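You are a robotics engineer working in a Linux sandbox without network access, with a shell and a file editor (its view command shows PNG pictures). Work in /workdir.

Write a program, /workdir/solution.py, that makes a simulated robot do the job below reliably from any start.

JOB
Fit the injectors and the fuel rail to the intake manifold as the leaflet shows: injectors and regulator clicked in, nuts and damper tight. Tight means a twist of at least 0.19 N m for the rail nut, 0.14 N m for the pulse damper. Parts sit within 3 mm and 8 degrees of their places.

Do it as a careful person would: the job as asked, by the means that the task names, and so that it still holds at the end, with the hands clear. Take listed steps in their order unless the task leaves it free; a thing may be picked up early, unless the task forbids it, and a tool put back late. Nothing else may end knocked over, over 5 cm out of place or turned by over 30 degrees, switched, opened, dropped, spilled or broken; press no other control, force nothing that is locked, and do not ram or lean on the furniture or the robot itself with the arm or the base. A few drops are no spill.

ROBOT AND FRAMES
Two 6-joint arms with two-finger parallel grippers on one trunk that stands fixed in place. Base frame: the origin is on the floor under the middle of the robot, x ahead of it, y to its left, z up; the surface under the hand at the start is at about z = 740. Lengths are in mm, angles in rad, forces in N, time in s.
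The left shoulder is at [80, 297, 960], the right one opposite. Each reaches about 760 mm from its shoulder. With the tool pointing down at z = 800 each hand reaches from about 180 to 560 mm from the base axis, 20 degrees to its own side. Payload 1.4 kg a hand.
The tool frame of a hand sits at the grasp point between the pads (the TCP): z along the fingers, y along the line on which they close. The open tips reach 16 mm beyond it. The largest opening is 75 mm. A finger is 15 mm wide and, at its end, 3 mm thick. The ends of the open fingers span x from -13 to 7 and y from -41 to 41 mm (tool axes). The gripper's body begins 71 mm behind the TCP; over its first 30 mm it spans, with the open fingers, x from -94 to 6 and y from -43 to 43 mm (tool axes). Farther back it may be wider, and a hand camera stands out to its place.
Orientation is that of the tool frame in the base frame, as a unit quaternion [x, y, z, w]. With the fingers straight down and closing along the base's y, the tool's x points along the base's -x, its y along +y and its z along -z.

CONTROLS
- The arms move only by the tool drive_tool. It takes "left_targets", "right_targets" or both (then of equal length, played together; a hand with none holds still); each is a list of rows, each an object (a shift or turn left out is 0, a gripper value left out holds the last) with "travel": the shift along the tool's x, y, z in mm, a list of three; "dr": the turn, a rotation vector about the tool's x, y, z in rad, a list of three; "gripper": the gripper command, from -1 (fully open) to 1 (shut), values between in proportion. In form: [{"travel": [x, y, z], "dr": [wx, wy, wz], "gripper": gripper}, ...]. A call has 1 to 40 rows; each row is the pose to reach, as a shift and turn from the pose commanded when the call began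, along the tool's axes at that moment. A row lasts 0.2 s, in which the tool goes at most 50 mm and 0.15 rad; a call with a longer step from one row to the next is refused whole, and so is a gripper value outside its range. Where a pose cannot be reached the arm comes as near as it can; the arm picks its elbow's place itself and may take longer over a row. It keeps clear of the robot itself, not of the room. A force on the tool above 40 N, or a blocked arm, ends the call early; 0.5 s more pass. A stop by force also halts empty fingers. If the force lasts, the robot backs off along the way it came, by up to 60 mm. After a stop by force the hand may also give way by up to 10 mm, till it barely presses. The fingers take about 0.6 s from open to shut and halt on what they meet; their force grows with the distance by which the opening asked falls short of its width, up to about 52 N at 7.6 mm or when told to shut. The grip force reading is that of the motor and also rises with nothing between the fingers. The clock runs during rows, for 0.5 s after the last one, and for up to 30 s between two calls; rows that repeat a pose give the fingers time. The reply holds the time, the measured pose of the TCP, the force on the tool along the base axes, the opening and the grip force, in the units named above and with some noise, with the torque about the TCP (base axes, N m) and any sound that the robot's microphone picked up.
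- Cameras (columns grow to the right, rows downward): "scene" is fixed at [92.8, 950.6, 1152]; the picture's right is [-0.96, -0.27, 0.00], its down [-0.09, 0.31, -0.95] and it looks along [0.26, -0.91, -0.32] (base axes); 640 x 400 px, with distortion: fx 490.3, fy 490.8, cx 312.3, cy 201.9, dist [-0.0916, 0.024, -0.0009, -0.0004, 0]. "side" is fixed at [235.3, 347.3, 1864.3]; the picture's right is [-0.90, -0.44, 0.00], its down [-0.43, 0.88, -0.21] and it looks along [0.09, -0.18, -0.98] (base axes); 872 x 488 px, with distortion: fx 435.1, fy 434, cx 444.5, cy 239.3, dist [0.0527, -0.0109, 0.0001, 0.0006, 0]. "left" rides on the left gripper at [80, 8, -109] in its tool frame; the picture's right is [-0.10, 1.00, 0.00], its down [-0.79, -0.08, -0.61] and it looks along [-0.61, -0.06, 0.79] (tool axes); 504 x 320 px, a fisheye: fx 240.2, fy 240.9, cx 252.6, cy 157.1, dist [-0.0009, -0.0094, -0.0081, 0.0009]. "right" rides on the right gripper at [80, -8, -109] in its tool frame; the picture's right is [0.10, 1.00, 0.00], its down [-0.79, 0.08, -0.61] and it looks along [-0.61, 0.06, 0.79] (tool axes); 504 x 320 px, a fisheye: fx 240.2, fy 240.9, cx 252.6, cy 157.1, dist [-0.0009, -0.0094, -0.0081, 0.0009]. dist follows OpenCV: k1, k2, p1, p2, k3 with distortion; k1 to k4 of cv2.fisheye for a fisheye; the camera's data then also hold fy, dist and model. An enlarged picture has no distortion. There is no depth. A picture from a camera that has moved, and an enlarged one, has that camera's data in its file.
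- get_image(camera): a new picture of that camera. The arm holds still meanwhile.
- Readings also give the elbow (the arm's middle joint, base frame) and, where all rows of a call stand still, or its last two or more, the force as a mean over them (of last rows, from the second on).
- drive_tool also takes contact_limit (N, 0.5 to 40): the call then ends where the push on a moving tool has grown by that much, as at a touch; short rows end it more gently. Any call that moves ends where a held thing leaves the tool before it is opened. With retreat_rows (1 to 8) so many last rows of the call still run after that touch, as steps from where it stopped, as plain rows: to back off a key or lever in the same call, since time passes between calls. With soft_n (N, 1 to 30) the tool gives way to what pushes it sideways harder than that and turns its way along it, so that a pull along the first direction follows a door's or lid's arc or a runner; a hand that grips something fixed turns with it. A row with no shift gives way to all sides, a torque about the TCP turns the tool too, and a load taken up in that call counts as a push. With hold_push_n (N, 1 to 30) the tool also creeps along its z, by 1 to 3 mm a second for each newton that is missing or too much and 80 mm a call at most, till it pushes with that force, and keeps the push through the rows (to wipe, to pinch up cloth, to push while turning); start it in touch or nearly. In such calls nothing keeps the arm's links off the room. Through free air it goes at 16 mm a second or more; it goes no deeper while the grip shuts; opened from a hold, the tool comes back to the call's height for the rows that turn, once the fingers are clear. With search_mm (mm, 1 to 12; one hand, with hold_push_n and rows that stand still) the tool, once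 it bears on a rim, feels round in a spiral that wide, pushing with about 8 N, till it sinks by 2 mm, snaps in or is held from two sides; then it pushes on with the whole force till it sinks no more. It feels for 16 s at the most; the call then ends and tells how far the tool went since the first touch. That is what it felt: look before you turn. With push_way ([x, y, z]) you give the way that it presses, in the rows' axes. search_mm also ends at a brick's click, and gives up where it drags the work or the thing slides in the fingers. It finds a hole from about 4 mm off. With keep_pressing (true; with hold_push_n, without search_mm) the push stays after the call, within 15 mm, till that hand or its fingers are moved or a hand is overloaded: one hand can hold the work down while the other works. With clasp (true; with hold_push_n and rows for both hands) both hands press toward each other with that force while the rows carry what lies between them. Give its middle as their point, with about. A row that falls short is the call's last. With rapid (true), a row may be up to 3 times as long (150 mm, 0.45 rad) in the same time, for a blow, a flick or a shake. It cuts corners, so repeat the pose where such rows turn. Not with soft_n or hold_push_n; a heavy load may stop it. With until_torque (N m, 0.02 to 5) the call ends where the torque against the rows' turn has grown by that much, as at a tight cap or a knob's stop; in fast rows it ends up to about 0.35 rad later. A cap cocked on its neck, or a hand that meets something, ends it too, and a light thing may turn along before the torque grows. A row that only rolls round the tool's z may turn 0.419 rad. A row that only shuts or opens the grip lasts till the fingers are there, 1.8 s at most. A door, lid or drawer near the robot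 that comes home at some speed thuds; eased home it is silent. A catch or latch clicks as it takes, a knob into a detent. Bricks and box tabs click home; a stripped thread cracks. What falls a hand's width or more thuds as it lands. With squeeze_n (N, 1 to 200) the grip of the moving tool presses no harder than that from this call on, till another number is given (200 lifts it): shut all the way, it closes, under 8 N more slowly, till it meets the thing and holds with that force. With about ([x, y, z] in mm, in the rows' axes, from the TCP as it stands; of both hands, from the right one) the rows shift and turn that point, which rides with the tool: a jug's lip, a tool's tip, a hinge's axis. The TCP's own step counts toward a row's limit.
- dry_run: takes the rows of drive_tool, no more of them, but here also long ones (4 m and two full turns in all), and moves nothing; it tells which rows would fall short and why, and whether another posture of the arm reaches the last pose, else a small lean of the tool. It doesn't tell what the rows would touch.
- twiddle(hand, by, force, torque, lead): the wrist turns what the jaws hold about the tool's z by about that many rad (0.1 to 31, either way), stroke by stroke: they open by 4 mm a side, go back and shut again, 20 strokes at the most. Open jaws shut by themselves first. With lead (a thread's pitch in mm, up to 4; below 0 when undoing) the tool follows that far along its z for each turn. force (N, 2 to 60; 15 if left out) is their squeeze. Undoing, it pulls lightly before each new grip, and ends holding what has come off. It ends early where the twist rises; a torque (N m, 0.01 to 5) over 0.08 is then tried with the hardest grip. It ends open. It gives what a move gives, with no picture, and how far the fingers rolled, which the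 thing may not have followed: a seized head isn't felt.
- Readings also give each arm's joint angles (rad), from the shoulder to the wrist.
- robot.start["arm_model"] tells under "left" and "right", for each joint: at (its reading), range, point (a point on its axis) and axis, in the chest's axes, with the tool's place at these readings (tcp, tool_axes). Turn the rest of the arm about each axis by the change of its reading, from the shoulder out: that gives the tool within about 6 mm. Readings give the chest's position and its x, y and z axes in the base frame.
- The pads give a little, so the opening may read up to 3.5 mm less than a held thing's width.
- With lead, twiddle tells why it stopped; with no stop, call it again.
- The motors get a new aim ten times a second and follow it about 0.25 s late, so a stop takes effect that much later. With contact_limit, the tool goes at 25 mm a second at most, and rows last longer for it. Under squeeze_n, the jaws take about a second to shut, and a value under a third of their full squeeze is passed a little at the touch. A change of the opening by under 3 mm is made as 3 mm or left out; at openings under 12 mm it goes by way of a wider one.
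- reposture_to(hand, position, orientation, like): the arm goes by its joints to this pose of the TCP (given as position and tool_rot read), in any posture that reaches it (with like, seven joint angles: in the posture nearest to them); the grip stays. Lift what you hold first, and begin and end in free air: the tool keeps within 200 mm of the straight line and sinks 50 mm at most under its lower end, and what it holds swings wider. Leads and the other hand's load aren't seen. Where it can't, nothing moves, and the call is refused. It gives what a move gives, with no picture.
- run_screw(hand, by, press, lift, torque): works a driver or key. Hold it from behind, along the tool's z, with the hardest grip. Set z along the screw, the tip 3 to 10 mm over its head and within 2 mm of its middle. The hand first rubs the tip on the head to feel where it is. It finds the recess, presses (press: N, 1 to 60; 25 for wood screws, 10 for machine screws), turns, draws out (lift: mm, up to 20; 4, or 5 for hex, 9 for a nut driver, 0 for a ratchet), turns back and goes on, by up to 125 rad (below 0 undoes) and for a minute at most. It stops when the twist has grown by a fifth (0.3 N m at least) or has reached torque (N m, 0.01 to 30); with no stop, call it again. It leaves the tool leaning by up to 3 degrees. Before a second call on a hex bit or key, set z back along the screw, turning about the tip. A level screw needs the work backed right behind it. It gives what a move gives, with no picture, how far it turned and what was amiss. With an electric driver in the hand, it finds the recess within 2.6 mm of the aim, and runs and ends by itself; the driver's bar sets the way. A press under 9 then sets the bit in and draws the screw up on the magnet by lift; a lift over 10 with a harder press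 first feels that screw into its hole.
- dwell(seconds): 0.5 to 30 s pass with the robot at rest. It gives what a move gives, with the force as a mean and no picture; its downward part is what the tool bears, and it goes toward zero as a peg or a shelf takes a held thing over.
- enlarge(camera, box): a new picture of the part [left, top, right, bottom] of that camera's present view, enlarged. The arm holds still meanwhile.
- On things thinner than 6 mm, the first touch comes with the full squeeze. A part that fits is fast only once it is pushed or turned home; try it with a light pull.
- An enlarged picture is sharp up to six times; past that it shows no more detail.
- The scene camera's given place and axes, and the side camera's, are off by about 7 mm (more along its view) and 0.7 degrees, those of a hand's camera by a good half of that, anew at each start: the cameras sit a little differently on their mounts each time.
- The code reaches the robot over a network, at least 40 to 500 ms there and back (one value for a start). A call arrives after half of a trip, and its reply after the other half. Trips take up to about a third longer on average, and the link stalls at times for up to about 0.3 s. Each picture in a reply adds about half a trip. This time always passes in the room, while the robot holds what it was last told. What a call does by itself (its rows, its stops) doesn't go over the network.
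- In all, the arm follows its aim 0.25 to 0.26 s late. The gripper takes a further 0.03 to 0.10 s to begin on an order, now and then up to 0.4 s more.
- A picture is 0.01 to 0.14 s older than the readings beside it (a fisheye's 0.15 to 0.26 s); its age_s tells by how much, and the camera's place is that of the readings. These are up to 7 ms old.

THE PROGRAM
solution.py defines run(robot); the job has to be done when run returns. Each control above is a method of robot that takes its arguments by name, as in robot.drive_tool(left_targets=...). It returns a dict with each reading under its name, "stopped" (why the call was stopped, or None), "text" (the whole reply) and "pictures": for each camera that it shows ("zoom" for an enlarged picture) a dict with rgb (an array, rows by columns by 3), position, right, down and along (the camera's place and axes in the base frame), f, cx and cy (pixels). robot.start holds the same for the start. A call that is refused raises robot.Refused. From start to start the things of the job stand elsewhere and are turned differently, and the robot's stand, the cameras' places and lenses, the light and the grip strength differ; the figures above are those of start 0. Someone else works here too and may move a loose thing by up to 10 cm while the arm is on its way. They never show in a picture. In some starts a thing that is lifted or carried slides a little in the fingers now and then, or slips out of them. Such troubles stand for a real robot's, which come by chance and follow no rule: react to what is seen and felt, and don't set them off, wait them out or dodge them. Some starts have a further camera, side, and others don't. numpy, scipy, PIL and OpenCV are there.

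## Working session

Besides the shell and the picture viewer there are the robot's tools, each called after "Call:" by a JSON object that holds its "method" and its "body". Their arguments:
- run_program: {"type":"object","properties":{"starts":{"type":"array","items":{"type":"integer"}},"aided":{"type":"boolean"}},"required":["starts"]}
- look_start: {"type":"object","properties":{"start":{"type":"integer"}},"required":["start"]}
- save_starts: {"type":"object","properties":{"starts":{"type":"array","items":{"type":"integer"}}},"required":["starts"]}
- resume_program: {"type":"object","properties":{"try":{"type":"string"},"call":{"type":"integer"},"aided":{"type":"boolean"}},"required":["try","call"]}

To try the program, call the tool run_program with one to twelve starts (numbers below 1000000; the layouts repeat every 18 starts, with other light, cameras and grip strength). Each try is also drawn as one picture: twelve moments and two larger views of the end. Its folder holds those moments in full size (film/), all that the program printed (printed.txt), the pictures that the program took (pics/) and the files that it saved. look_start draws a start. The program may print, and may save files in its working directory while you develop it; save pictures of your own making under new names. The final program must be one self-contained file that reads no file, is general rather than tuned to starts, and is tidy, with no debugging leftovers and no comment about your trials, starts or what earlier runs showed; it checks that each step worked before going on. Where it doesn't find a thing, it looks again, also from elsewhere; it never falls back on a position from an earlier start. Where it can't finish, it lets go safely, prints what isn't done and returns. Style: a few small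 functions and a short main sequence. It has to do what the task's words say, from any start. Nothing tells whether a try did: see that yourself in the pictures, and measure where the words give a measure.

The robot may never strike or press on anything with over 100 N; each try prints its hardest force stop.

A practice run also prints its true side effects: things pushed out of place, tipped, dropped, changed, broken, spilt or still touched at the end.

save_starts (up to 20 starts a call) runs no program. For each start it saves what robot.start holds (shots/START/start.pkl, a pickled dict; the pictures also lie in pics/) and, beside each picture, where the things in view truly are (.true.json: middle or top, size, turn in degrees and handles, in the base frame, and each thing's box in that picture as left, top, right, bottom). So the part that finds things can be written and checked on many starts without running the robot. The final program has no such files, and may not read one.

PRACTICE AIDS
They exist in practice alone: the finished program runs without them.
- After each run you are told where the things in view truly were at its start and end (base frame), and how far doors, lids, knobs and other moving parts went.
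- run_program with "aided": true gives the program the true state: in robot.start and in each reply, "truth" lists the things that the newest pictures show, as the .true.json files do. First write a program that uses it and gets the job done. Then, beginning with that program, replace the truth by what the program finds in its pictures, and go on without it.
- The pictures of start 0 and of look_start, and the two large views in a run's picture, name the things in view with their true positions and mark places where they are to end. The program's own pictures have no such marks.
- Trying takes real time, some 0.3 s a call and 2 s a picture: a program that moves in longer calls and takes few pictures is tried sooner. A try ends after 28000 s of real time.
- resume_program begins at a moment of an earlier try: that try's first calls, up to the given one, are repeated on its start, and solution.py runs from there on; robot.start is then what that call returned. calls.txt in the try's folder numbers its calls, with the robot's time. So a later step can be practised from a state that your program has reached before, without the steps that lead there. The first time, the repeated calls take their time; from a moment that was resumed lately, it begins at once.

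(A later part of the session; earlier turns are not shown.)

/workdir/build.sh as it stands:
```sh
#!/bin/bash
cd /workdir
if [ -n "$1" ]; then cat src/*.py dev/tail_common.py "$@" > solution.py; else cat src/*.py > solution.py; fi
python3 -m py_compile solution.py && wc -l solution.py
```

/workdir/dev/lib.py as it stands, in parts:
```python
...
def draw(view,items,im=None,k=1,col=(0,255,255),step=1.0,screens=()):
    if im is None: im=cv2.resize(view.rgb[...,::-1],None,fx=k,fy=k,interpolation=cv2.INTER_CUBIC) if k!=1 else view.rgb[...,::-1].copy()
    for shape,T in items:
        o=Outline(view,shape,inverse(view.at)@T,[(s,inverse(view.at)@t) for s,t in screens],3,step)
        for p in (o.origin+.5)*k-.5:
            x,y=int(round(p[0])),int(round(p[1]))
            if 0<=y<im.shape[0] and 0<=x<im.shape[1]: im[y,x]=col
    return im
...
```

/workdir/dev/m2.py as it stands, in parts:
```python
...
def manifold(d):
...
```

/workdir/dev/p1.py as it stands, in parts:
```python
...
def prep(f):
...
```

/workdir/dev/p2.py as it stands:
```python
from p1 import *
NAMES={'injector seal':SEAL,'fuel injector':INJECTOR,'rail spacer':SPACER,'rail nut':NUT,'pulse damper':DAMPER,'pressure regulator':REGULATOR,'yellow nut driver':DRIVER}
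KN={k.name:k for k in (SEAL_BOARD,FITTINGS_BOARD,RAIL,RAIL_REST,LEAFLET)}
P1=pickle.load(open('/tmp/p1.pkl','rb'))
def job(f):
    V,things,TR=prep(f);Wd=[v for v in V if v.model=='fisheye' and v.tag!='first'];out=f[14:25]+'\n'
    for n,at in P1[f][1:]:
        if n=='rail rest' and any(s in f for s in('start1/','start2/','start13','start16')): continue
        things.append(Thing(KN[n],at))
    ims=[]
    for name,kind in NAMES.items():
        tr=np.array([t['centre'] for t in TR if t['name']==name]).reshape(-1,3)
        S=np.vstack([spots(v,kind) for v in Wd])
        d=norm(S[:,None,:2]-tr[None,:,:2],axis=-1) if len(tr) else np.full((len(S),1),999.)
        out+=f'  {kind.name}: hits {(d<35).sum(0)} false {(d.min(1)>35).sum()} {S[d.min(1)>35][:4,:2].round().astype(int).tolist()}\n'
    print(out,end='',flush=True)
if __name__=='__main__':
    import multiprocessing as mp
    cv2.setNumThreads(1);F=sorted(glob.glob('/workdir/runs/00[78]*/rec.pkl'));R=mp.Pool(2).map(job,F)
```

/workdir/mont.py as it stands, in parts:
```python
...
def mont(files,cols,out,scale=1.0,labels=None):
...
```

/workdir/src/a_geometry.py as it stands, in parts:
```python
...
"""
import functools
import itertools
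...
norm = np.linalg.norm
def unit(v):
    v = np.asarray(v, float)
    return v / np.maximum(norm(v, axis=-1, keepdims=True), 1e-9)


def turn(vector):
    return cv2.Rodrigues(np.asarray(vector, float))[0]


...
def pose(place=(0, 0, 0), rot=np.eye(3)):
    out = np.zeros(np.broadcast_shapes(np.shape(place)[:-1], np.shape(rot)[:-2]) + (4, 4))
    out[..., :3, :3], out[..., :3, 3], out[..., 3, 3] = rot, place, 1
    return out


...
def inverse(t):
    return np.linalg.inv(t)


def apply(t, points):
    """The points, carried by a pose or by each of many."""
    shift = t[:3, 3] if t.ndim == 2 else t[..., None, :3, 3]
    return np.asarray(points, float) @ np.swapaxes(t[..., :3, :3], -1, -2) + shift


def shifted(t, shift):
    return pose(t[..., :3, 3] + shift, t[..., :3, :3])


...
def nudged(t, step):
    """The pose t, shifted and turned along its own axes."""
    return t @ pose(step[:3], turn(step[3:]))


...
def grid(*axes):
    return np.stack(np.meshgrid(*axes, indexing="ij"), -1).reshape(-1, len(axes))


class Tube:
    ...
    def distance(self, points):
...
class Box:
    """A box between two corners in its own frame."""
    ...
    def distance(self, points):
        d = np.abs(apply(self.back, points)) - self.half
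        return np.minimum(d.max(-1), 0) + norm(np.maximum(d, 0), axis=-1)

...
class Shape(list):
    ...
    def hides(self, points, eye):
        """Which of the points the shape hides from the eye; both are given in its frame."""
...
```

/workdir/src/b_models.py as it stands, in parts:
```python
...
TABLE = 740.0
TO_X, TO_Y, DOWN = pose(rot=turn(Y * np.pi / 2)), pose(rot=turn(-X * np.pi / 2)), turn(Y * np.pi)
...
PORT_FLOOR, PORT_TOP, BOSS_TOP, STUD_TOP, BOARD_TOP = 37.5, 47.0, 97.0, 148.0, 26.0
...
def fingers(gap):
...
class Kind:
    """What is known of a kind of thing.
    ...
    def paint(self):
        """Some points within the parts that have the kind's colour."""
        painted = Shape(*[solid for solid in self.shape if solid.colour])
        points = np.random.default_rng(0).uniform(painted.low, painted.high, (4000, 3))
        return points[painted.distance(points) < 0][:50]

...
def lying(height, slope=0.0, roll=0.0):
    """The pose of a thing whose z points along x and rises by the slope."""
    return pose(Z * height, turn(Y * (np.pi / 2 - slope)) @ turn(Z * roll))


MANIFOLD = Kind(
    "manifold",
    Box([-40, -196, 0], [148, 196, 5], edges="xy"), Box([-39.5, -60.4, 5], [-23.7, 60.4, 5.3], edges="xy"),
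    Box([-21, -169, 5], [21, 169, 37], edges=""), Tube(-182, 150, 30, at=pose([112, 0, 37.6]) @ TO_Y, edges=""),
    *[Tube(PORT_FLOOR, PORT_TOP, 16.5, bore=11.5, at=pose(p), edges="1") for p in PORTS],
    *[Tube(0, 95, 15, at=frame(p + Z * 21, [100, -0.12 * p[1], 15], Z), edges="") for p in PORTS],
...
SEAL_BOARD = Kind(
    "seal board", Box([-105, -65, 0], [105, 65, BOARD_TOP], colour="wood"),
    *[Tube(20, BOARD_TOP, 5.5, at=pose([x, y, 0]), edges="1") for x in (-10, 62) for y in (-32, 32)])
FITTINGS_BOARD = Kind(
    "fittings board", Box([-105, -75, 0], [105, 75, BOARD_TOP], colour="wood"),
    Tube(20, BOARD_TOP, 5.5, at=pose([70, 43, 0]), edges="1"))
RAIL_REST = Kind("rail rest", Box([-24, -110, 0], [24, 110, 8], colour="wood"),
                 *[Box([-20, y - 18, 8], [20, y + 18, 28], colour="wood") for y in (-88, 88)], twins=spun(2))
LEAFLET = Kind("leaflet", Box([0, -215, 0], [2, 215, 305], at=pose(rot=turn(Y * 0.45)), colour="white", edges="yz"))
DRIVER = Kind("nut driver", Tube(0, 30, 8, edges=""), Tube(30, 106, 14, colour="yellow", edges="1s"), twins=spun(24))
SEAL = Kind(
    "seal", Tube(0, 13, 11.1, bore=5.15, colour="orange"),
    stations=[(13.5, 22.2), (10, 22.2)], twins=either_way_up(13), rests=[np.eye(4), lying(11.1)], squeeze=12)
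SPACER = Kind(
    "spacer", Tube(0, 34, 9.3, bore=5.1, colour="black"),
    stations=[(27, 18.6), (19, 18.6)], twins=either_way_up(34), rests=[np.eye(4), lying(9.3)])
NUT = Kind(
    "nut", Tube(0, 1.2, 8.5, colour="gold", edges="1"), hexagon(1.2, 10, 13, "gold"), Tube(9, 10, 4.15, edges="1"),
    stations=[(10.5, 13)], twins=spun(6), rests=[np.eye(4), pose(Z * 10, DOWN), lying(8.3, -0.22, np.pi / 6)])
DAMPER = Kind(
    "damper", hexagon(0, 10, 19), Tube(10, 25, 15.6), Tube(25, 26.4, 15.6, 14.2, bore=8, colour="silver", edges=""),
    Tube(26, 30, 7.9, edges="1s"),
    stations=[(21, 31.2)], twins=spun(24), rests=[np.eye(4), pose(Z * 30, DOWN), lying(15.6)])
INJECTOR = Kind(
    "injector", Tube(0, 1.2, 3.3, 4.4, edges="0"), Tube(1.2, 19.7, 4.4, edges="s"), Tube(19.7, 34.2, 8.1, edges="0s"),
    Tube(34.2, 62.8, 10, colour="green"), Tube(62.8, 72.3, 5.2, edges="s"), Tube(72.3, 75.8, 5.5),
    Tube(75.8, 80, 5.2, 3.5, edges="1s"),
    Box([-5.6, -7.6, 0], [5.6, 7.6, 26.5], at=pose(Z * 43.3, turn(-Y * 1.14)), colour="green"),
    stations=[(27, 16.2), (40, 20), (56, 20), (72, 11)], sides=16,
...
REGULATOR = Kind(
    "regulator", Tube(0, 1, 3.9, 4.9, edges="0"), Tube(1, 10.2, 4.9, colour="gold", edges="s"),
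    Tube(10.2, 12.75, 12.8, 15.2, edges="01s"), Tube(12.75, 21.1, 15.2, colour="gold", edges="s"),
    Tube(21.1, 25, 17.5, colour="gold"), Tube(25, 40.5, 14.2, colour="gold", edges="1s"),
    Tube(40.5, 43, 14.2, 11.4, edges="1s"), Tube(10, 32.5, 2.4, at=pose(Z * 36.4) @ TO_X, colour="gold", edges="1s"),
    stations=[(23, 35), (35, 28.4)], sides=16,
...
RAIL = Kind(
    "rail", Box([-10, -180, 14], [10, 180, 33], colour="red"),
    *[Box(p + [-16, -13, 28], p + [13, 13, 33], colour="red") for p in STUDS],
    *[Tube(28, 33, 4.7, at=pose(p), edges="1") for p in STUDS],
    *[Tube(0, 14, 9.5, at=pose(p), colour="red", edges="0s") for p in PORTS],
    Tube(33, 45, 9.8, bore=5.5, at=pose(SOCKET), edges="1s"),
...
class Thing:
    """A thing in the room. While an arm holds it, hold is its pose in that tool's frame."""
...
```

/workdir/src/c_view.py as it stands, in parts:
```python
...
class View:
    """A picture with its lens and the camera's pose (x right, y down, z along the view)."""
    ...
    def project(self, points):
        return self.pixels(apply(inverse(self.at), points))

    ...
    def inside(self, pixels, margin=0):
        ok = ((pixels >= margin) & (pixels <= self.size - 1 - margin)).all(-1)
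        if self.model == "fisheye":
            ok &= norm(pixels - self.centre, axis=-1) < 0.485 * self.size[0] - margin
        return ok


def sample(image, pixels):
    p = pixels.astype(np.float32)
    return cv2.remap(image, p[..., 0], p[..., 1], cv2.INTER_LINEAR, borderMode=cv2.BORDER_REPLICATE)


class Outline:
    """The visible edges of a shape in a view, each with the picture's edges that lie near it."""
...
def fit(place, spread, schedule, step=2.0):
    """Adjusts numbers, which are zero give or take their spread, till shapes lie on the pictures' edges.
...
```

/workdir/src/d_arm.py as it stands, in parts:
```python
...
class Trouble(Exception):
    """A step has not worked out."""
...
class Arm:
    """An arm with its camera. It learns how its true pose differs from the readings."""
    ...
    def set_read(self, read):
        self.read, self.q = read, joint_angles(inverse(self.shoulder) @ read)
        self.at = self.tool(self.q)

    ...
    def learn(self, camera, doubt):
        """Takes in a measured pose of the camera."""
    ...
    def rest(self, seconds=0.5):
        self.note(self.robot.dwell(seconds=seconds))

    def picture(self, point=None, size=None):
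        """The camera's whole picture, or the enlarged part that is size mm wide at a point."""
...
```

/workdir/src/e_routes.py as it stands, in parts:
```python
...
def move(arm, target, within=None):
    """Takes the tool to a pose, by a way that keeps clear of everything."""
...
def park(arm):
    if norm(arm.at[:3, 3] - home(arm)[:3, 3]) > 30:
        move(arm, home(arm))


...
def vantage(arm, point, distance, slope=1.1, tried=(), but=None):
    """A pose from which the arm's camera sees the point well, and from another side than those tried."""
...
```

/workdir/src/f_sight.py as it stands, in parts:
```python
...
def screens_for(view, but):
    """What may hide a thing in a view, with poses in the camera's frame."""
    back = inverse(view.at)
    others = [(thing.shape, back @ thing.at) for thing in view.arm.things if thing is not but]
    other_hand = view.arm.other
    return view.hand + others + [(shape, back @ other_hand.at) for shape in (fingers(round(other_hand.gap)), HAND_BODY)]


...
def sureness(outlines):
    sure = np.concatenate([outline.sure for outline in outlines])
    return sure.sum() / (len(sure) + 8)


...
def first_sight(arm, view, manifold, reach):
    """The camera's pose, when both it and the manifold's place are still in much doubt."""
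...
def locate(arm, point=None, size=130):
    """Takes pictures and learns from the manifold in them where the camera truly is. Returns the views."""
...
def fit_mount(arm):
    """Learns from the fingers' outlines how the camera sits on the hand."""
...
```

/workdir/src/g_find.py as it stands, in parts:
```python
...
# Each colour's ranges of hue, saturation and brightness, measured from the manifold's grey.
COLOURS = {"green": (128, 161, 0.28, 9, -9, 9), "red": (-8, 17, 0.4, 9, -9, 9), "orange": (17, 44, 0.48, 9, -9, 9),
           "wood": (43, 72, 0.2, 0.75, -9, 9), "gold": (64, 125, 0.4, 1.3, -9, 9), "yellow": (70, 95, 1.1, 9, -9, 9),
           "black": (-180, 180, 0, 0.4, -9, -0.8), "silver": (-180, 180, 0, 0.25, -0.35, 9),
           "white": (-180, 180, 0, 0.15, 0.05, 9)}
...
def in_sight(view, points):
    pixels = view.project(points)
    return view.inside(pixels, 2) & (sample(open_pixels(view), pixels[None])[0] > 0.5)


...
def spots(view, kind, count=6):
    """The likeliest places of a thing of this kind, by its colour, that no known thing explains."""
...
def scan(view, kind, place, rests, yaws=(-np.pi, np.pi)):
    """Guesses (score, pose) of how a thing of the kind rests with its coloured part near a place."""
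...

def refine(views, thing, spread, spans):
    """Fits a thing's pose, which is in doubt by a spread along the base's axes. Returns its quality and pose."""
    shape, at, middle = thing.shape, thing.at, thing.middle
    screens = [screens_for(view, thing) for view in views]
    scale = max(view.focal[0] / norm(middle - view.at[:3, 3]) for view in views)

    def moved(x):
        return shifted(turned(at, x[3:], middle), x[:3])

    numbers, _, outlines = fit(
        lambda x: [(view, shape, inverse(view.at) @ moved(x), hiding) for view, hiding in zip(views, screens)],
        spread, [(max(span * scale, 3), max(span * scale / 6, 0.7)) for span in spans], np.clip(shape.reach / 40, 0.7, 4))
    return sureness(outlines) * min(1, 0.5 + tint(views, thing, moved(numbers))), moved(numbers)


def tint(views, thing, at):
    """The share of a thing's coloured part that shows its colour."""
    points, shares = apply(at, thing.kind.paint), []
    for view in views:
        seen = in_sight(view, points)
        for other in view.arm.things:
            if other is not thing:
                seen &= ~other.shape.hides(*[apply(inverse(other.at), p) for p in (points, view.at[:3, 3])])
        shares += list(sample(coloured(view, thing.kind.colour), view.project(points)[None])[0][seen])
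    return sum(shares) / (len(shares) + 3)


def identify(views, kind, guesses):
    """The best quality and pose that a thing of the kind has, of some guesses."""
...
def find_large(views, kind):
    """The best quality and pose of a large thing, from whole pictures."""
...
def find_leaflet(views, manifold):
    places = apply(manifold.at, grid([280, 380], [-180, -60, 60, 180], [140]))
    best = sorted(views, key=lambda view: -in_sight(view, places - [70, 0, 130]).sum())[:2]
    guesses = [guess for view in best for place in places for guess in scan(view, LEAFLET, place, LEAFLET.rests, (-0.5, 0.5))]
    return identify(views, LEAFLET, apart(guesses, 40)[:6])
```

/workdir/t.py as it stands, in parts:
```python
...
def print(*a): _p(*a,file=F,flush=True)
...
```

View /tmp/a.png

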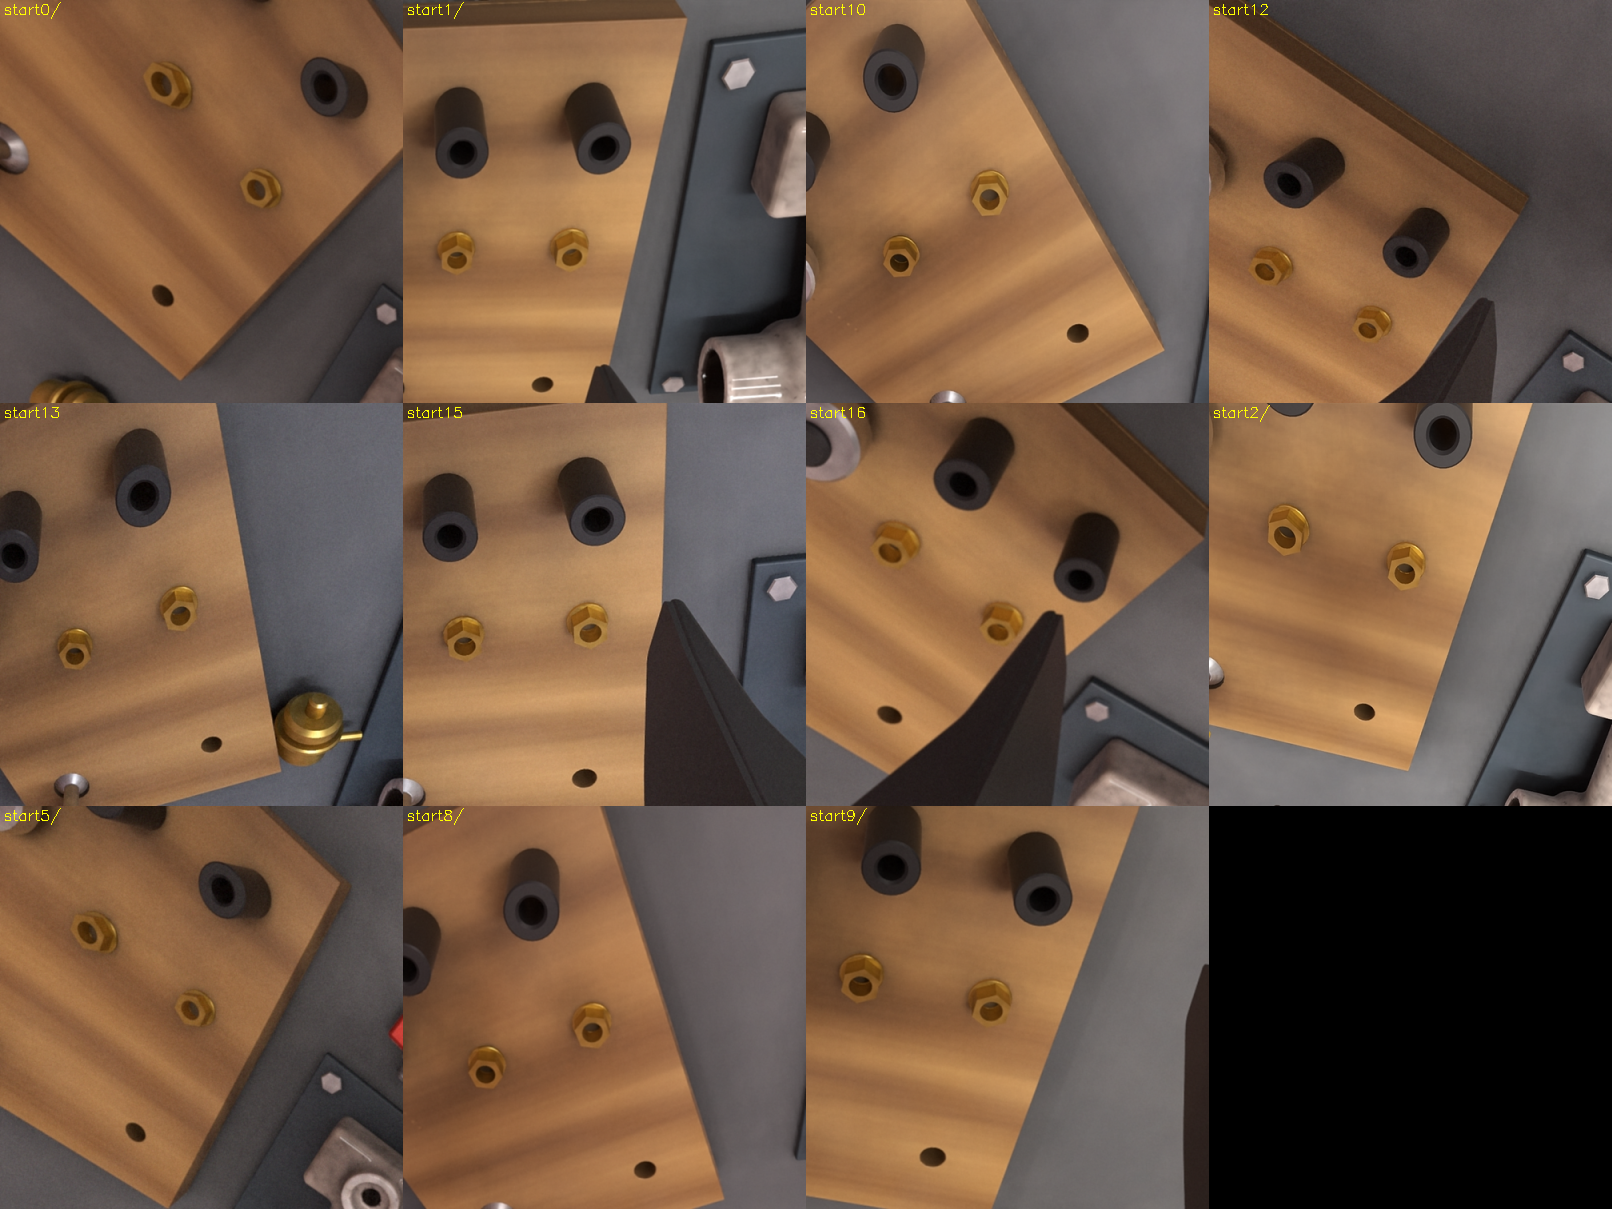

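```bash
cd /workdir/dev && cat > p3.py <<'EOF'
from p2 import *
PINS={SEAL:(SEAL_BOARD,[(-85,48),(-61,16),(-85,-16),(-61,-48)]),SPACER:(FITTINGS_BOARD,[(-75,45.5),(-75,-4.5)]),NUT:(FITTINGS_BOARD,[(-15,45.5),(-15,-4.5)]),DAMPER:(FITTINGS_BOARD,[(-45,-47)]),DRIVER:(FITTINGS_BOARD,[(69.5,-42)])}
def hsv(v,P):
    r,g,b=(sample(v.smooth,v.project(P)[None])[0]-v.arm.grey).T
    return np.c_[np.degrees(np.arctan2(g-b,r-g)),np.hypot(g-b,r-g),(r+g+b)/3]
def job(f):
    V,things,TR=prep(f);Wd=[v for v in V if v.model=='fisheye' and v.tag!='first'];out=f[14:25]
    for n,at in P1[f][1:]:
        if n=='rail rest' and any(s in f for s in('start1/','start2/','start13','start16')): continue
        things.append(Thing(KN[n],at))
    Zs=[v for v in V if v.tag=='zoom'];ims=[];C={}
    for name,kind in NAMES.items():
        tr=np.array([t['centre'] for t in TR if t['name']==name]).reshape(-1,3);out+=f' |{kind.name[:4]}'
        if kind in PINS:
            b=next(t for t in things if t.kind is PINS[kind][0]);h=BOARD_TOP+kind.paint[:,2].mean()
            S=np.array([apply(b.at,[s*x,s*y,h]) for s in(1,-1) for x,y in PINS[kind][1]])
        else: S=np.vstack([spots(v,kind) for v in Wd])
        for c in tr:
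            p=S[norm(S-c,axis=1).argmin()]
            if not Zs: continue
            v=min(Zs,key=lambda v:norm(v.project(p)-v.size/2)+1000*(v.arm.side!=('left' if p[1]>0 else 'right')))
            if not v.inside(v.project(p),20): out+=' -';continue
            t=time.time();q,at=identify([v],kind,scan(v,kind,p,kind.rests)[:4]);out+=f' {q:.2f}'
            if at is None: continue
            im=draw(v,[(kind.shape,at)],step=1.5);u=np.clip(v.project(p).astype(int),130,373);r=130 if kind in(INJECTOR,DRIVER) else 80
            ims.append(cv2.resize(im[u[1]-r:u[1]+r,u[0]-r:u[0]+r],(150,150),interpolation=cv2.INTER_AREA))
            if q>.45: C.setdefault(kind.name,[]).append(hsv(v,apply(at,kind.paint)))
    print(out,flush=True)
    for v in Zs:
        P=apply(things[2].at,grid(np.arange(0,90,7.),np.arange(-60,60,7.),[26]));P=P[in_sight(v,P)]
        if len(P): C.setdefault('wood',[]).append(hsv(v,P))
    return (ims+[np.zeros((150,150,3),'u1')]*15)[:15],C
if __name__=='__main__':
    import multiprocessing as mp
    cv2.setNumThreads(1);F=sorted(glob.glob('/workdir/runs/00[78]*/rec.pkl'));R=mp.Pool(2).map(job,F)
    mont(sum([r[0] for r in R],[]),15,'/tmp/a.png',.85,['']*200)
    for k in R[0][1]:
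        A=[np.vstack(r[1][k]) for r in R if k in r[1]]
        print(k,np.percentile(np.vstack(A),[5,25,50,75,95],axis=0).T.round(2).tolist())
EOF
time OMP_NUM_THREADS=1 python3 p3.py
```

```text
008_start10 |seal 0.76 0.81 0.78 0.81 |inje 0.67 0.63 0.59 0.63 |spac 0.71 0.72 |nut 0.71 0.76 |damp 0.60 |regu 0.65 |nut 
007_start0/ |seal 0.79 0.78 0.79 0.73 |inje 0.60 0.57 0.56 0.63 |spac 0.76 0.61 |nut 0.70 0.69 |damp 0.73 |regu 0.69 |nut  -
008_start12 |seal 0.71 0.81 0.80 0.81 |inje 0.56 0.62 0.59 0.61 |spac 0.74 0.75 |nut 0.72 0.70 |damp 0.64 |regu 0.66 |nut 
008_start1/ |seal 0.80 0.80 0.80 0.80 |inje 0.62 0.61 0.64 0.53 |spac 0.72 0.67 |nut 0.68 0.71 |damp 0.60 |regu 0.72 |nut 
008_start16 |seal 0.80 0.79 0.79 0.77 |inje - 0.34 0.53 0.64 |spac 0.66 0.68 |nut 0.67 0.66 |damp 0.62 |regu 0.62 |nut  -
008_start13 |seal 0.80 0.69 0.80 0.81 |inje 0.66 0.54 - 0.64 |spac 0.69 0.70 |nut 0.71 0.73 |damp 0.60 |regu 0.66 |nut 
008_start15 |seal 0.78 0.57 0.47 0.78 |inje 0.60 0.52 0.55 0.56 |spac 0.76 0.72 |nut 0.72 0.74 |damp 0.61 |regu 0.72 |nut 
008_start2/ |seal 0.79 0.81 0.80 0.81 |inje 0.62 0.56 0.47 0.64 |spac 0.59 0.75 |nut 0.75 0.76 |damp 0.68 |regu 0.71 |nut 
008_start5/ |seal 0.81 0.77 0.79 0.80 |inje 0.54 0.57 - 0.65 |spac 0.75 0.75 |nut 0.69 0.08 |damp 0.62 |regu 0.60 |nut  -
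008_start9/ |seal 0.79 0.78 0.79 0.78 |inje 0.57 - 0.63 0.57 |spac 0.72 0.67 |nut 0.69 0.75 |damp 0.62 |regu 0.68 |nut 
008_start8/ |seal 0.81 0.80 0.80 0.80 |inje 0.56 0.56 0.56 0.61 |spac 0.68 0.72 |nut 0.69 0.72 |damp 0.60 |regu 0.65 |nut 
seal [[27.35, 31.23, 33.17, 34.95, 37.14], [0.48, 0.65, 0.7, 0.77, 0.85], [-1.01, -0.7, -0.29, -0.13, -0.02]]
injector [[-90.7, 150.95, 151.86, 152.77, 154.8], [0.09, 0.61, 0.76, 0.83, 0.89], [-1.0, -0.49, -0.32, -0.17, 0.07]]
spacer [[-134.51, -89.81, 27.18, 47.3, 56.14], [0.04, 0.06, 0.1, 0.18, 0.28], [-1.74, -1.36, -1.17, -0.95, -0.59]]
nut [[63.81, 67.81, 69.52, 71.37, 74.19], [0.51, 0.63, 0.77, 0.96, 1.07], [-1.33, -0.98, -0.72, -0.47, -0.24]]
damper [[-151.35, -113.68, -47.26, -34.58, -24.58], [0.05, 0.07, 0.08, 0.1, 0.11], [-0.39, -0.27, -0.16, 0.03, 0.51]]
regulator [[42.04, 68.16, 71.9, 75.81, 83.19], [0.04, 0.54, 0.61, 0.73, 1.13], [-1.29, -0.96, -0.68, -0.3, 0.07]]
wood [[49.15, 54.48, 57.88, 61.23, 64.34], [0.31, 0.36, 0.38, 0.39, 0.41], [-0.65, -0.36, -0.25, -0.15, -0.02]]
real	1m26.107s
user	2m22.988s
sys	0m0.885s
```

View /tmp/a.png

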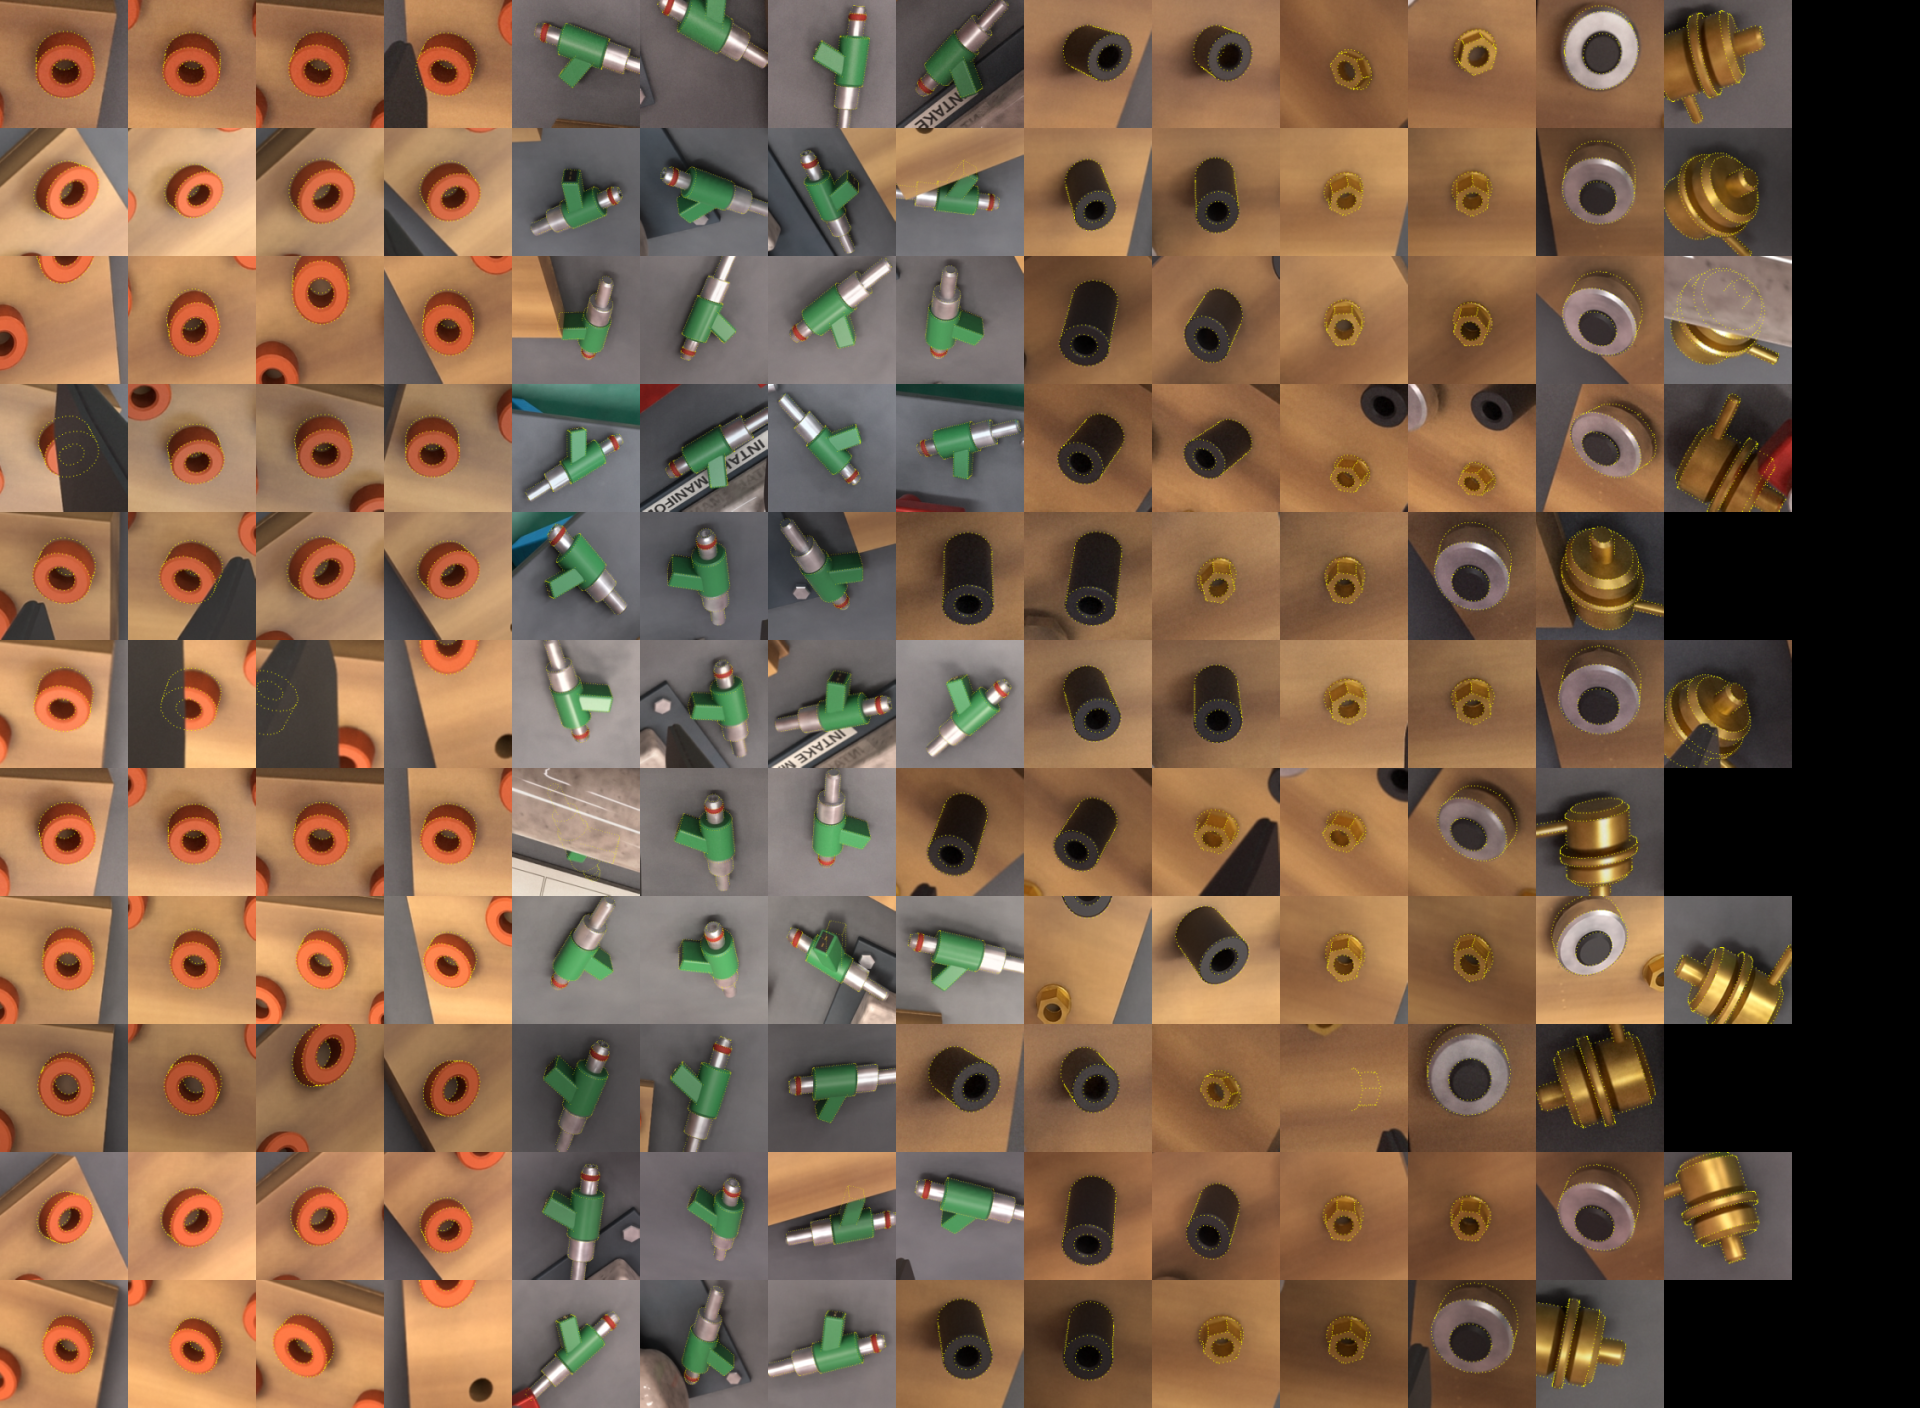

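```bash
cd /workdir && python3 - <<'EOF'
import re
p='src/g_find.py';s=open(p).read()
s=s.replace('''COLOURS = {"green": (128, 161, 0.28, 9, -9, 9), "red": (-8, 17, 0.4, 9, -9, 9), "orange": (17, 44, 0.48, 9, -9, 9),
           "wood": (43, 72, 0.2, 0.75, -9, 9), "gold": (64, 125, 0.4, 1.3, -9, 9), "yellow": (70, 95, 1.1, 9, -9, 9),
           "black": (-180, 180, 0, 0.4, -9, -0.8), "silver": (-180, 180, 0, 0.25, -0.35, 9),''',
'''COLOURS = {"green": (135, 161, 0.33, 9, -9, 9), "red": (-8, 20, 0.4, 9, -9, 9), "orange": (25, 44, 0.48, 9, -9, 9),
           "wood": (43, 72, 0.2, 0.75, -9, 9), "gold": (63, 110, 0.5, 1.3, -9, 9), "yellow": (70, 95, 1.1, 9, -9, 9),
           "black": (-180, 180, 0, 0.35, -9, -0.9), "silver": (-180, 180, 0, 0.25, -0.35, 9),''')
a=s.index('def refine(');b=s.index('def tint(')
s=s[:a]+'''def refine(views, thing, spread, spans, axes=None):
    """Fits a thing's pose, which is in doubt by a spread along and about some axes. Returns its quality and pose.

    Pictures taken from elsewhere than the first may each be off by a little.
    """
    shape, at, middle = thing.shape, thing.at, thing.middle
    axes = pose(middle) if axes is None else axes
    screens = [screens_for(view, thing) for view in views]
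    scale = max(view.focal[0] / norm(middle - view.at[:3, 3]) for view in views)
    apart_from_first = [norm(view.at[:3, 3] - views[0].at[:3, 3]) > 5 for view in views]

    def moved(x):
        return nudged(axes, x[:6]) @ inverse(axes) @ at

    def placed(x):
        offsets = iter(x[6:].reshape(-1, 3))
        return [(view, shape, inverse(view.at) @ shifted(moved(x), next(offsets) if off else 0), hiding)
                for view, off, hiding in zip(views, apart_from_first, screens)]

    numbers, _, outlines = fit(placed, np.r_[spread, [1.5] * 3 * sum(apart_from_first)],
                               [(max(span * scale, 3), max(span * scale / 6, 0.7)) for span in spans],
                               np.clip(shape.reach / 40, 0.7, 3))
    return sureness(outlines) * min(1, 0.5 + tint(views, thing, moved(numbers))), moved(numbers)


'''+s[b:]
open(p,'w').write(s)
EOF
cat > src/h_survey.py <<'EOF'


# ---------------------------------------------------------------- the bench and what is on it

SEEN = 0.5
PARTS = {SEAL: 4, INJECTOR: 4, SPACER: 2, NUT: 2, REGULATOR: 1, DAMPER: 1, RAIL: 1, DRIVER: 1}
PINS = {SEAL: (SEAL_BOARD, [(-85, 48), (-61, 16), (-85, -16), (-61, -48)]),
        SPACER: (FITTINGS_BOARD, [(-75, 45.5), (-75, -4.5)]), NUT: (FITTINGS_BOARD, [(-15, 45.5), (-15, -4.5)]),
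        DAMPER: (FITTINGS_BOARD, [(-45, -47)]), DRIVER: (FITTINGS_BOARD, [(69.5, -42)])}
LEANING = {INJECTOR: [lying(10 + 35 * abs(slope) - 40 * slope, slope, roll)
                      for slope in (-0.7, -0.35, 0, 0.35, 0.7) for roll in np.arange(8) * np.pi / 4],
           REGULATOR: [lying(20 - 20 * slope, slope, roll) for slope in (-0.8, 0.3) for roll in np.arange(8) * np.pi / 4]}


class Bench:
    """The two arms, the things that are known, and the latest wide pictures."""

    def __init__(self, robot):
        self.manifold = Thing(MANIFOLD, pose([480, -10, TABLE]))
        self.things, self.views = [self.manifold], []
        self.arms = [Arm(robot, side, self.things) for side in ("left", "right")]
        self.arms[0].other, self.arms[1].other = self.arms[::-1]

    def all(self, kind):
        return [thing for thing in self.things if thing.kind is kind]

    def nearest_arms(self, point):
        return sorted(self.arms, key=lambda arm: norm(arm.shoulder[:3, 3] - point))


@contextlib.contextmanager
def keeping_high(arm):
    """Keeps the arm over the height of whatever may lie on the table."""
    unknown = Thing(Kind("unknown", Box([200, -600, 0], [900, 900, 140])), pose(Z * TABLE))
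    arm.things.append(unknown)
    try:
        yield unknown
    finally:
        arm.things.remove(unknown)


def view_from_above(arm, point, distance, slope, tried=()):
    with keeping_high(arm) as unknown:
        target = vantage(arm, point, distance, slope, tried, unknown)
        if target is not None:
            move(arm, target)
    return target is not None


def first_look(arm, manifold, anchor):
    """Finds the manifold. The anchor arm says where it stands; the other learns where it is itself."""
    for out, across, tilt in ((370, 110, 0.15), (400, 180, 0.3), (330, 60, 0.1)):
        with keeping_high(arm):
            move(arm, pose([out, across * arm.sign, 1040], turn(-Z * 0.35 * arm.sign) @ DOWN @ turn(-Y * tilt)))
        arm.rest()
        view = arm.picture()
        sure, camera, doubt = first_sight(arm, view, manifold, 150 if anchor else 70)
        if sure > SEEN:
            off = (apply(view.at @ inverse(camera), manifold.middle) - manifold.middle) * [anchor, anchor, 0]
            manifold.rest = shifted(manifold.rest, off)
            arm.doubt[:2, :2] += np.eye(2) * (30 if anchor else 10) ** 2
            return arm.learn(shifted(camera, off), doubt)
    raise Trouble("the manifold is not to be seen")


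def calibrate(arm, manifold, anchor):
    """Learns the arm's errors and its camera's grey from the manifold. Returns the pictures."""
    first_look(arm, manifold, anchor)
    point, views = apply(manifold.at, [20, 60 * arm.sign, 40]), []
    for slope in (0.8, 1.3, 0.6):
        if view_from_above(arm, point, 300, slope, [view.at[:3, 3] for view in views] + [arm.at[:3, 3]]):
            views.append(locate(arm, point, 260)[1][0])
    casting = apply(manifold.at, np.r_[grid([-10, 10], range(-150, 150, 10), [37]), grid([100, 112], range(-150, 140, 10), [66])])
    arm.grey = np.median(np.vstack([sample(view.smooth, view.project(casting)[None])[0][in_sight(view, casting)]
                                    for view in views]), 0)
    if anchor:
        off = np.r_[-arm.error[:2], 0]
        arm.error[:2], manifold.rest = 0, shifted(manifold.rest, off)
        arm.set_read(arm.read)
        for view in views:
            view.at = shifted(view.at, off)
    return views


def sweep(arm, slope=1.3):
    """Wide pictures of the arm's half of the table."""
    views = []
    for x, y in ((340, 120), (340, 380), (540, 430), (720, 400), (620, 200)):
        if view_from_above(arm, np.array([x, y * arm.sign, TABLE + 10]), 350, slope):
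            arm.rest()
            views.append(arm.picture())
    return views


def survey(bench):
    """Calibrates the arms and finds the large things, then the small ones."""
    for arm in bench.arms:
        with keeping_high(arm):
            park(arm)
        fit_mount(arm)
    for arm in bench.arms:
        bench.views += calibrate(arm, bench.manifold, arm is bench.arms[0]) + sweep(arm)
        with keeping_high(arm):
            park(arm)
    for kind, enough in ((SEAL_BOARD, 0.4), (FITTINGS_BOARD, 0.4), (RAIL, 0.45), (RAIL_REST, 0.55), (LEAFLET, 0.4)):
        quality, at = find_leaflet(bench.views, bench.manifold) if kind is LEAFLET else find_large(bench.views, kind)
        if quality > enough:
            bench.things.append(Thing(kind, at))
    for kind in (DRIVER, SPACER, NUT, DAMPER, REGULATOR, SEAL, INJECTOR):
        search(bench, kind, likely_places(bench, kind, bench.views))


def likely_places(bench, kind, views):
    """Where a thing of the kind may be: on its board's pins, or where its colour shows."""
    board_kind, pins = PINS.get(kind, (None, []))
    places = [apply(board.at, [way * x, way * y, BOARD_TOP + kind.paint[:, 2].mean()]) for board in bench.all(board_kind)
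              for way in np.sign(board.at[0, 0]) * np.array([1, -1]) for x, y in pins]
    seen = np.vstack([spots(view, kind) for view in views])
    while len(seen) and len(places) < 2 * len(pins) + 8:
        near = norm(seen[:, None] - seen, axis=-1) < 25
        crowd = near[near.sum(1).argmax()]
        places.append(np.median(seen[crowd], 0))
        seen = seen[~crowd]
    return places


def search(bench, kind, places):
    """Looks closely at the places till all things of the kind are known."""
    for place in places:
        if len(bench.all(kind)) >= PARTS[kind]:
            return
        if all(thing.shape.distance(apply(inverse(thing.at), [place]))[0] > 6 for thing in bench.all(kind)):
            quality, at = inspect(bench, kind, place)
            if quality > SEEN and all(norm(apply(at, kind.shape.middle) - thing.middle) > 10 for thing in bench.all(kind)):
                bench.things.append(Thing(kind, at))


def close_view(bench, place, size, tried):
    """An enlarged picture of a place, from where an arm is if that will do, else from a new side."""
    around = place + grid([-15, 15], [-15, 15], [5])
    for arm in bench.nearest_arms(place):
        camera = arm.at @ arm.mount
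        local = apply(inverse(camera), around)
        near = norm(local, axis=1).max() < 280 and (unit(local)[:, 2] > 0.85).all()
        if tried or not near or fingers(round(arm.gap)).hides(apply(arm.mount, local), arm.mount[:3, 3]).any():
            park(arm.other)
            target = vantage(arm, place, 200, 1.15, tried)
            if target is None:
                continue
            move(arm, target)
            arm.rest()
        return arm.picture(place, size)


def inspect(bench, kind, place):
    """The best quality and pose of a thing of the kind at a place. What can lean is seen from two sides."""
    views, best = [], (0, None)
    while len(views) < 3:
        view = close_view(bench, place, 2 * kind.shape.reach + 60, [view.at[:3, 3] for view in views])
        if view is None:
            break
        views.insert(0, view)
        places = [spot for spot in spots(view, kind, 3) if 8 < norm(spot - place) < 50]
        guesses = [guess for spot in [place] + places[:1] for guess in scan(view, kind, spot, kind.rests)[:3]]
        if kind in LEANING and len(views) > 1 and best[0] < 0.58:
            guesses += scan(view, kind, place, LEANING[kind])[:6]
        best = identify(views, kind, guesses + [best] * (best[0] > 0))
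        if best[0] < 0.25 or best[0] > SEEN and (kind not in LEANING or len(views) > 1):
            break
        place = apply(best[1], kind.paint).mean(0)
    return best
EOF
sed -i 's/^import functools/import contextlib\nimport functools/' src/a_geometry.py
cat > dev/tail_common.py <<'EOF'


# ================================================================ DEV ONLY
import pickle, time, traceback, base64, os
np.set_printoptions(suppress=True, precision=2, linewidth=190)
LOG = open("log.txt", "a")
T0 = time.time()
DEG = np.array([1, 1, 1, 57.3, 57.3, 57.3])
class Counted:
    n = 0
    def __init__(self, robot): self.robot, self.start, self.Refused, self.t, self.truth, self.pics = robot, robot.start, robot.Refused, 0, robot.start.get('truth'), 0
    def __getattr__(self, name):
        def call(**k):
            Counted.n += 1
            r = getattr(self.robot, name)(**k)
            self.t = r.get('time_s', self.t); self.last = r
            if r.get('truth'): self.truth = r['truth']
            txt = r.get('text', '')
            if r.get('stopped') or 'sound' in txt or 'heard' in txt or 'click' in txt or 'thud' in txt or 'crack' in txt:
                log('   !!', name, r.get('stopped'), {a: b for a, b in r.items() if a.startswith('sound')}, [l for l in txt.split('\n') if not l.startswith(('left', 'right', 'chest', 'time'))][:4])
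            return r
        return call
def log(*a):
    print(f"[{Counted.n:4d} {time.time()-T0:5.0f}]", *a, file=LOG, flush=True)
def truth(reply, name):
    return [t for t in (reply.get("truth") or []) if t["name"] == name]
KINDS = {k.name: k for k in list(globals().values()) if isinstance(k, Kind)}
def save(bench, tag):
    arms = [{k: v for k, v in a.__dict__.items() if k not in ('robot', 'things', 'other', 'load', 'reply', 'whole')} for a in bench.arms]
    lens = [{k: v for k, v in a.whole.__dict__.items() if k in ('model', 'dist', 'focal', 'centre', 'size')} for a in bench.arms]
    things = [dict({k: v for k, v in t.__dict__.items() if k not in ('shape',)}, kind=t.kind.name, arm=t.arm and t.arm.side) for t in bench.things]
    os.makedirs('st', exist_ok=True)
    pickle.dump((Counted.n, arms, lens, things), open(f'st/{Counted.n:04d}_{tag}.pkl', 'wb'))
def restore(robot, blob):
    n, arms, lens, things = pickle.loads(blob); Counted.n = n
    b = Bench.__new__(Bench); b.things, b.views, b.arms = [], [], []
    for d, l in zip(arms, lens):
        a = Arm.__new__(Arm); a.__dict__.update(d); a.robot, a.things, a.load = robot, b.things, None
        a.whole = View.__new__(View); a.whole.__dict__.update(l); b.arms.append(a)
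    b.arms[0].other, b.arms[1].other = b.arms[::-1]
    for d in things:
        t = Thing(KINDS[d['kind']], d['rest']); t.__dict__.update(d, kind=t.kind, arm=d['arm'] and b.arms[d['arm'] == 'right'])
        if t.arm: t.arm.load = t
        b.things.append(t)
    b.manifold = b.things[0]
    return b
def draw(view, items, col=(0, 255, 255), step=1.0):
    im = view.rgb[..., ::-1].copy()
    for shape, T, screens in items:
        o = Outline(view, shape, inverse(view.at) @ T, screens, 3, step)
        for x, y in o.origin.round().astype(int): im[y, x] = col
    return im
def snap(view, tag, things=None):
    os.makedirs('ov', exist_ok=True)
    ts = view.arm.things if things is None else things
    im = draw(view, [(t.shape, t.at, screens_for(view, t)) for t in ts] + [(view.hand[0][0], view.at @ view.hand[0][1], [])], step=1.0 if view.model != 'fisheye' else 3)
    cv2.imwrite(f'ov/{Counted.n:04d}_{tag.replace(" ", "_")}.jpg', im, [cv2.IMWRITE_JPEG_QUALITY, 92])
def rel(bench, at):
    d = inverse(bench.manifold.at) @ at
    return f'{d[:3,3].round(1)} z{d[:3,2].round(2)} x{d[:3,0].round(2)}'
def traced(name, after, before=None):
    f = globals()[name]
    def g(*a, **k):
        if before: before(*a, **k)
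        r = f(*a, **k); after(r, *a, **k); return r
    globals()[name] = g
EOF
cat > dev/t_survey.py <<'EOF'
def after_inspect(r,bench,kind,place):
    log('inspect',kind.name,place.round(),f'{r[0]:.2f}',r[1] is not None and rel(bench,r[1]))
    if r[1] is not None: snap(LAST[0],f'insp_{kind.name}_{r[0]:.2f}',[Thing(kind,r[1])])
LAST=[None]
traced('close_view',lambda r,*a:r and LAST.__setitem__(0,r))
traced('inspect',after_inspect)
traced('find_large',lambda r,v,k:log('large',k.name,f'{r[0]:.2f}'))
def run(robot):
    robot=Counted(robot);bench=Bench(robot)
    try:
        survey(bench)
        for t in bench.things: log(t.kind.name,rel(bench,t.at))
        log(bench.manifold.at[:3,3]);save(bench,'survey')
        print({k.name:len(bench.all(k)) for k in PARTS},Counted.n)
    except Exception: log(traceback.format_exc());print(traceback.format_exc())
EOF
./build.sh dev/t_survey.py
```

```text
1336 solution.py
```

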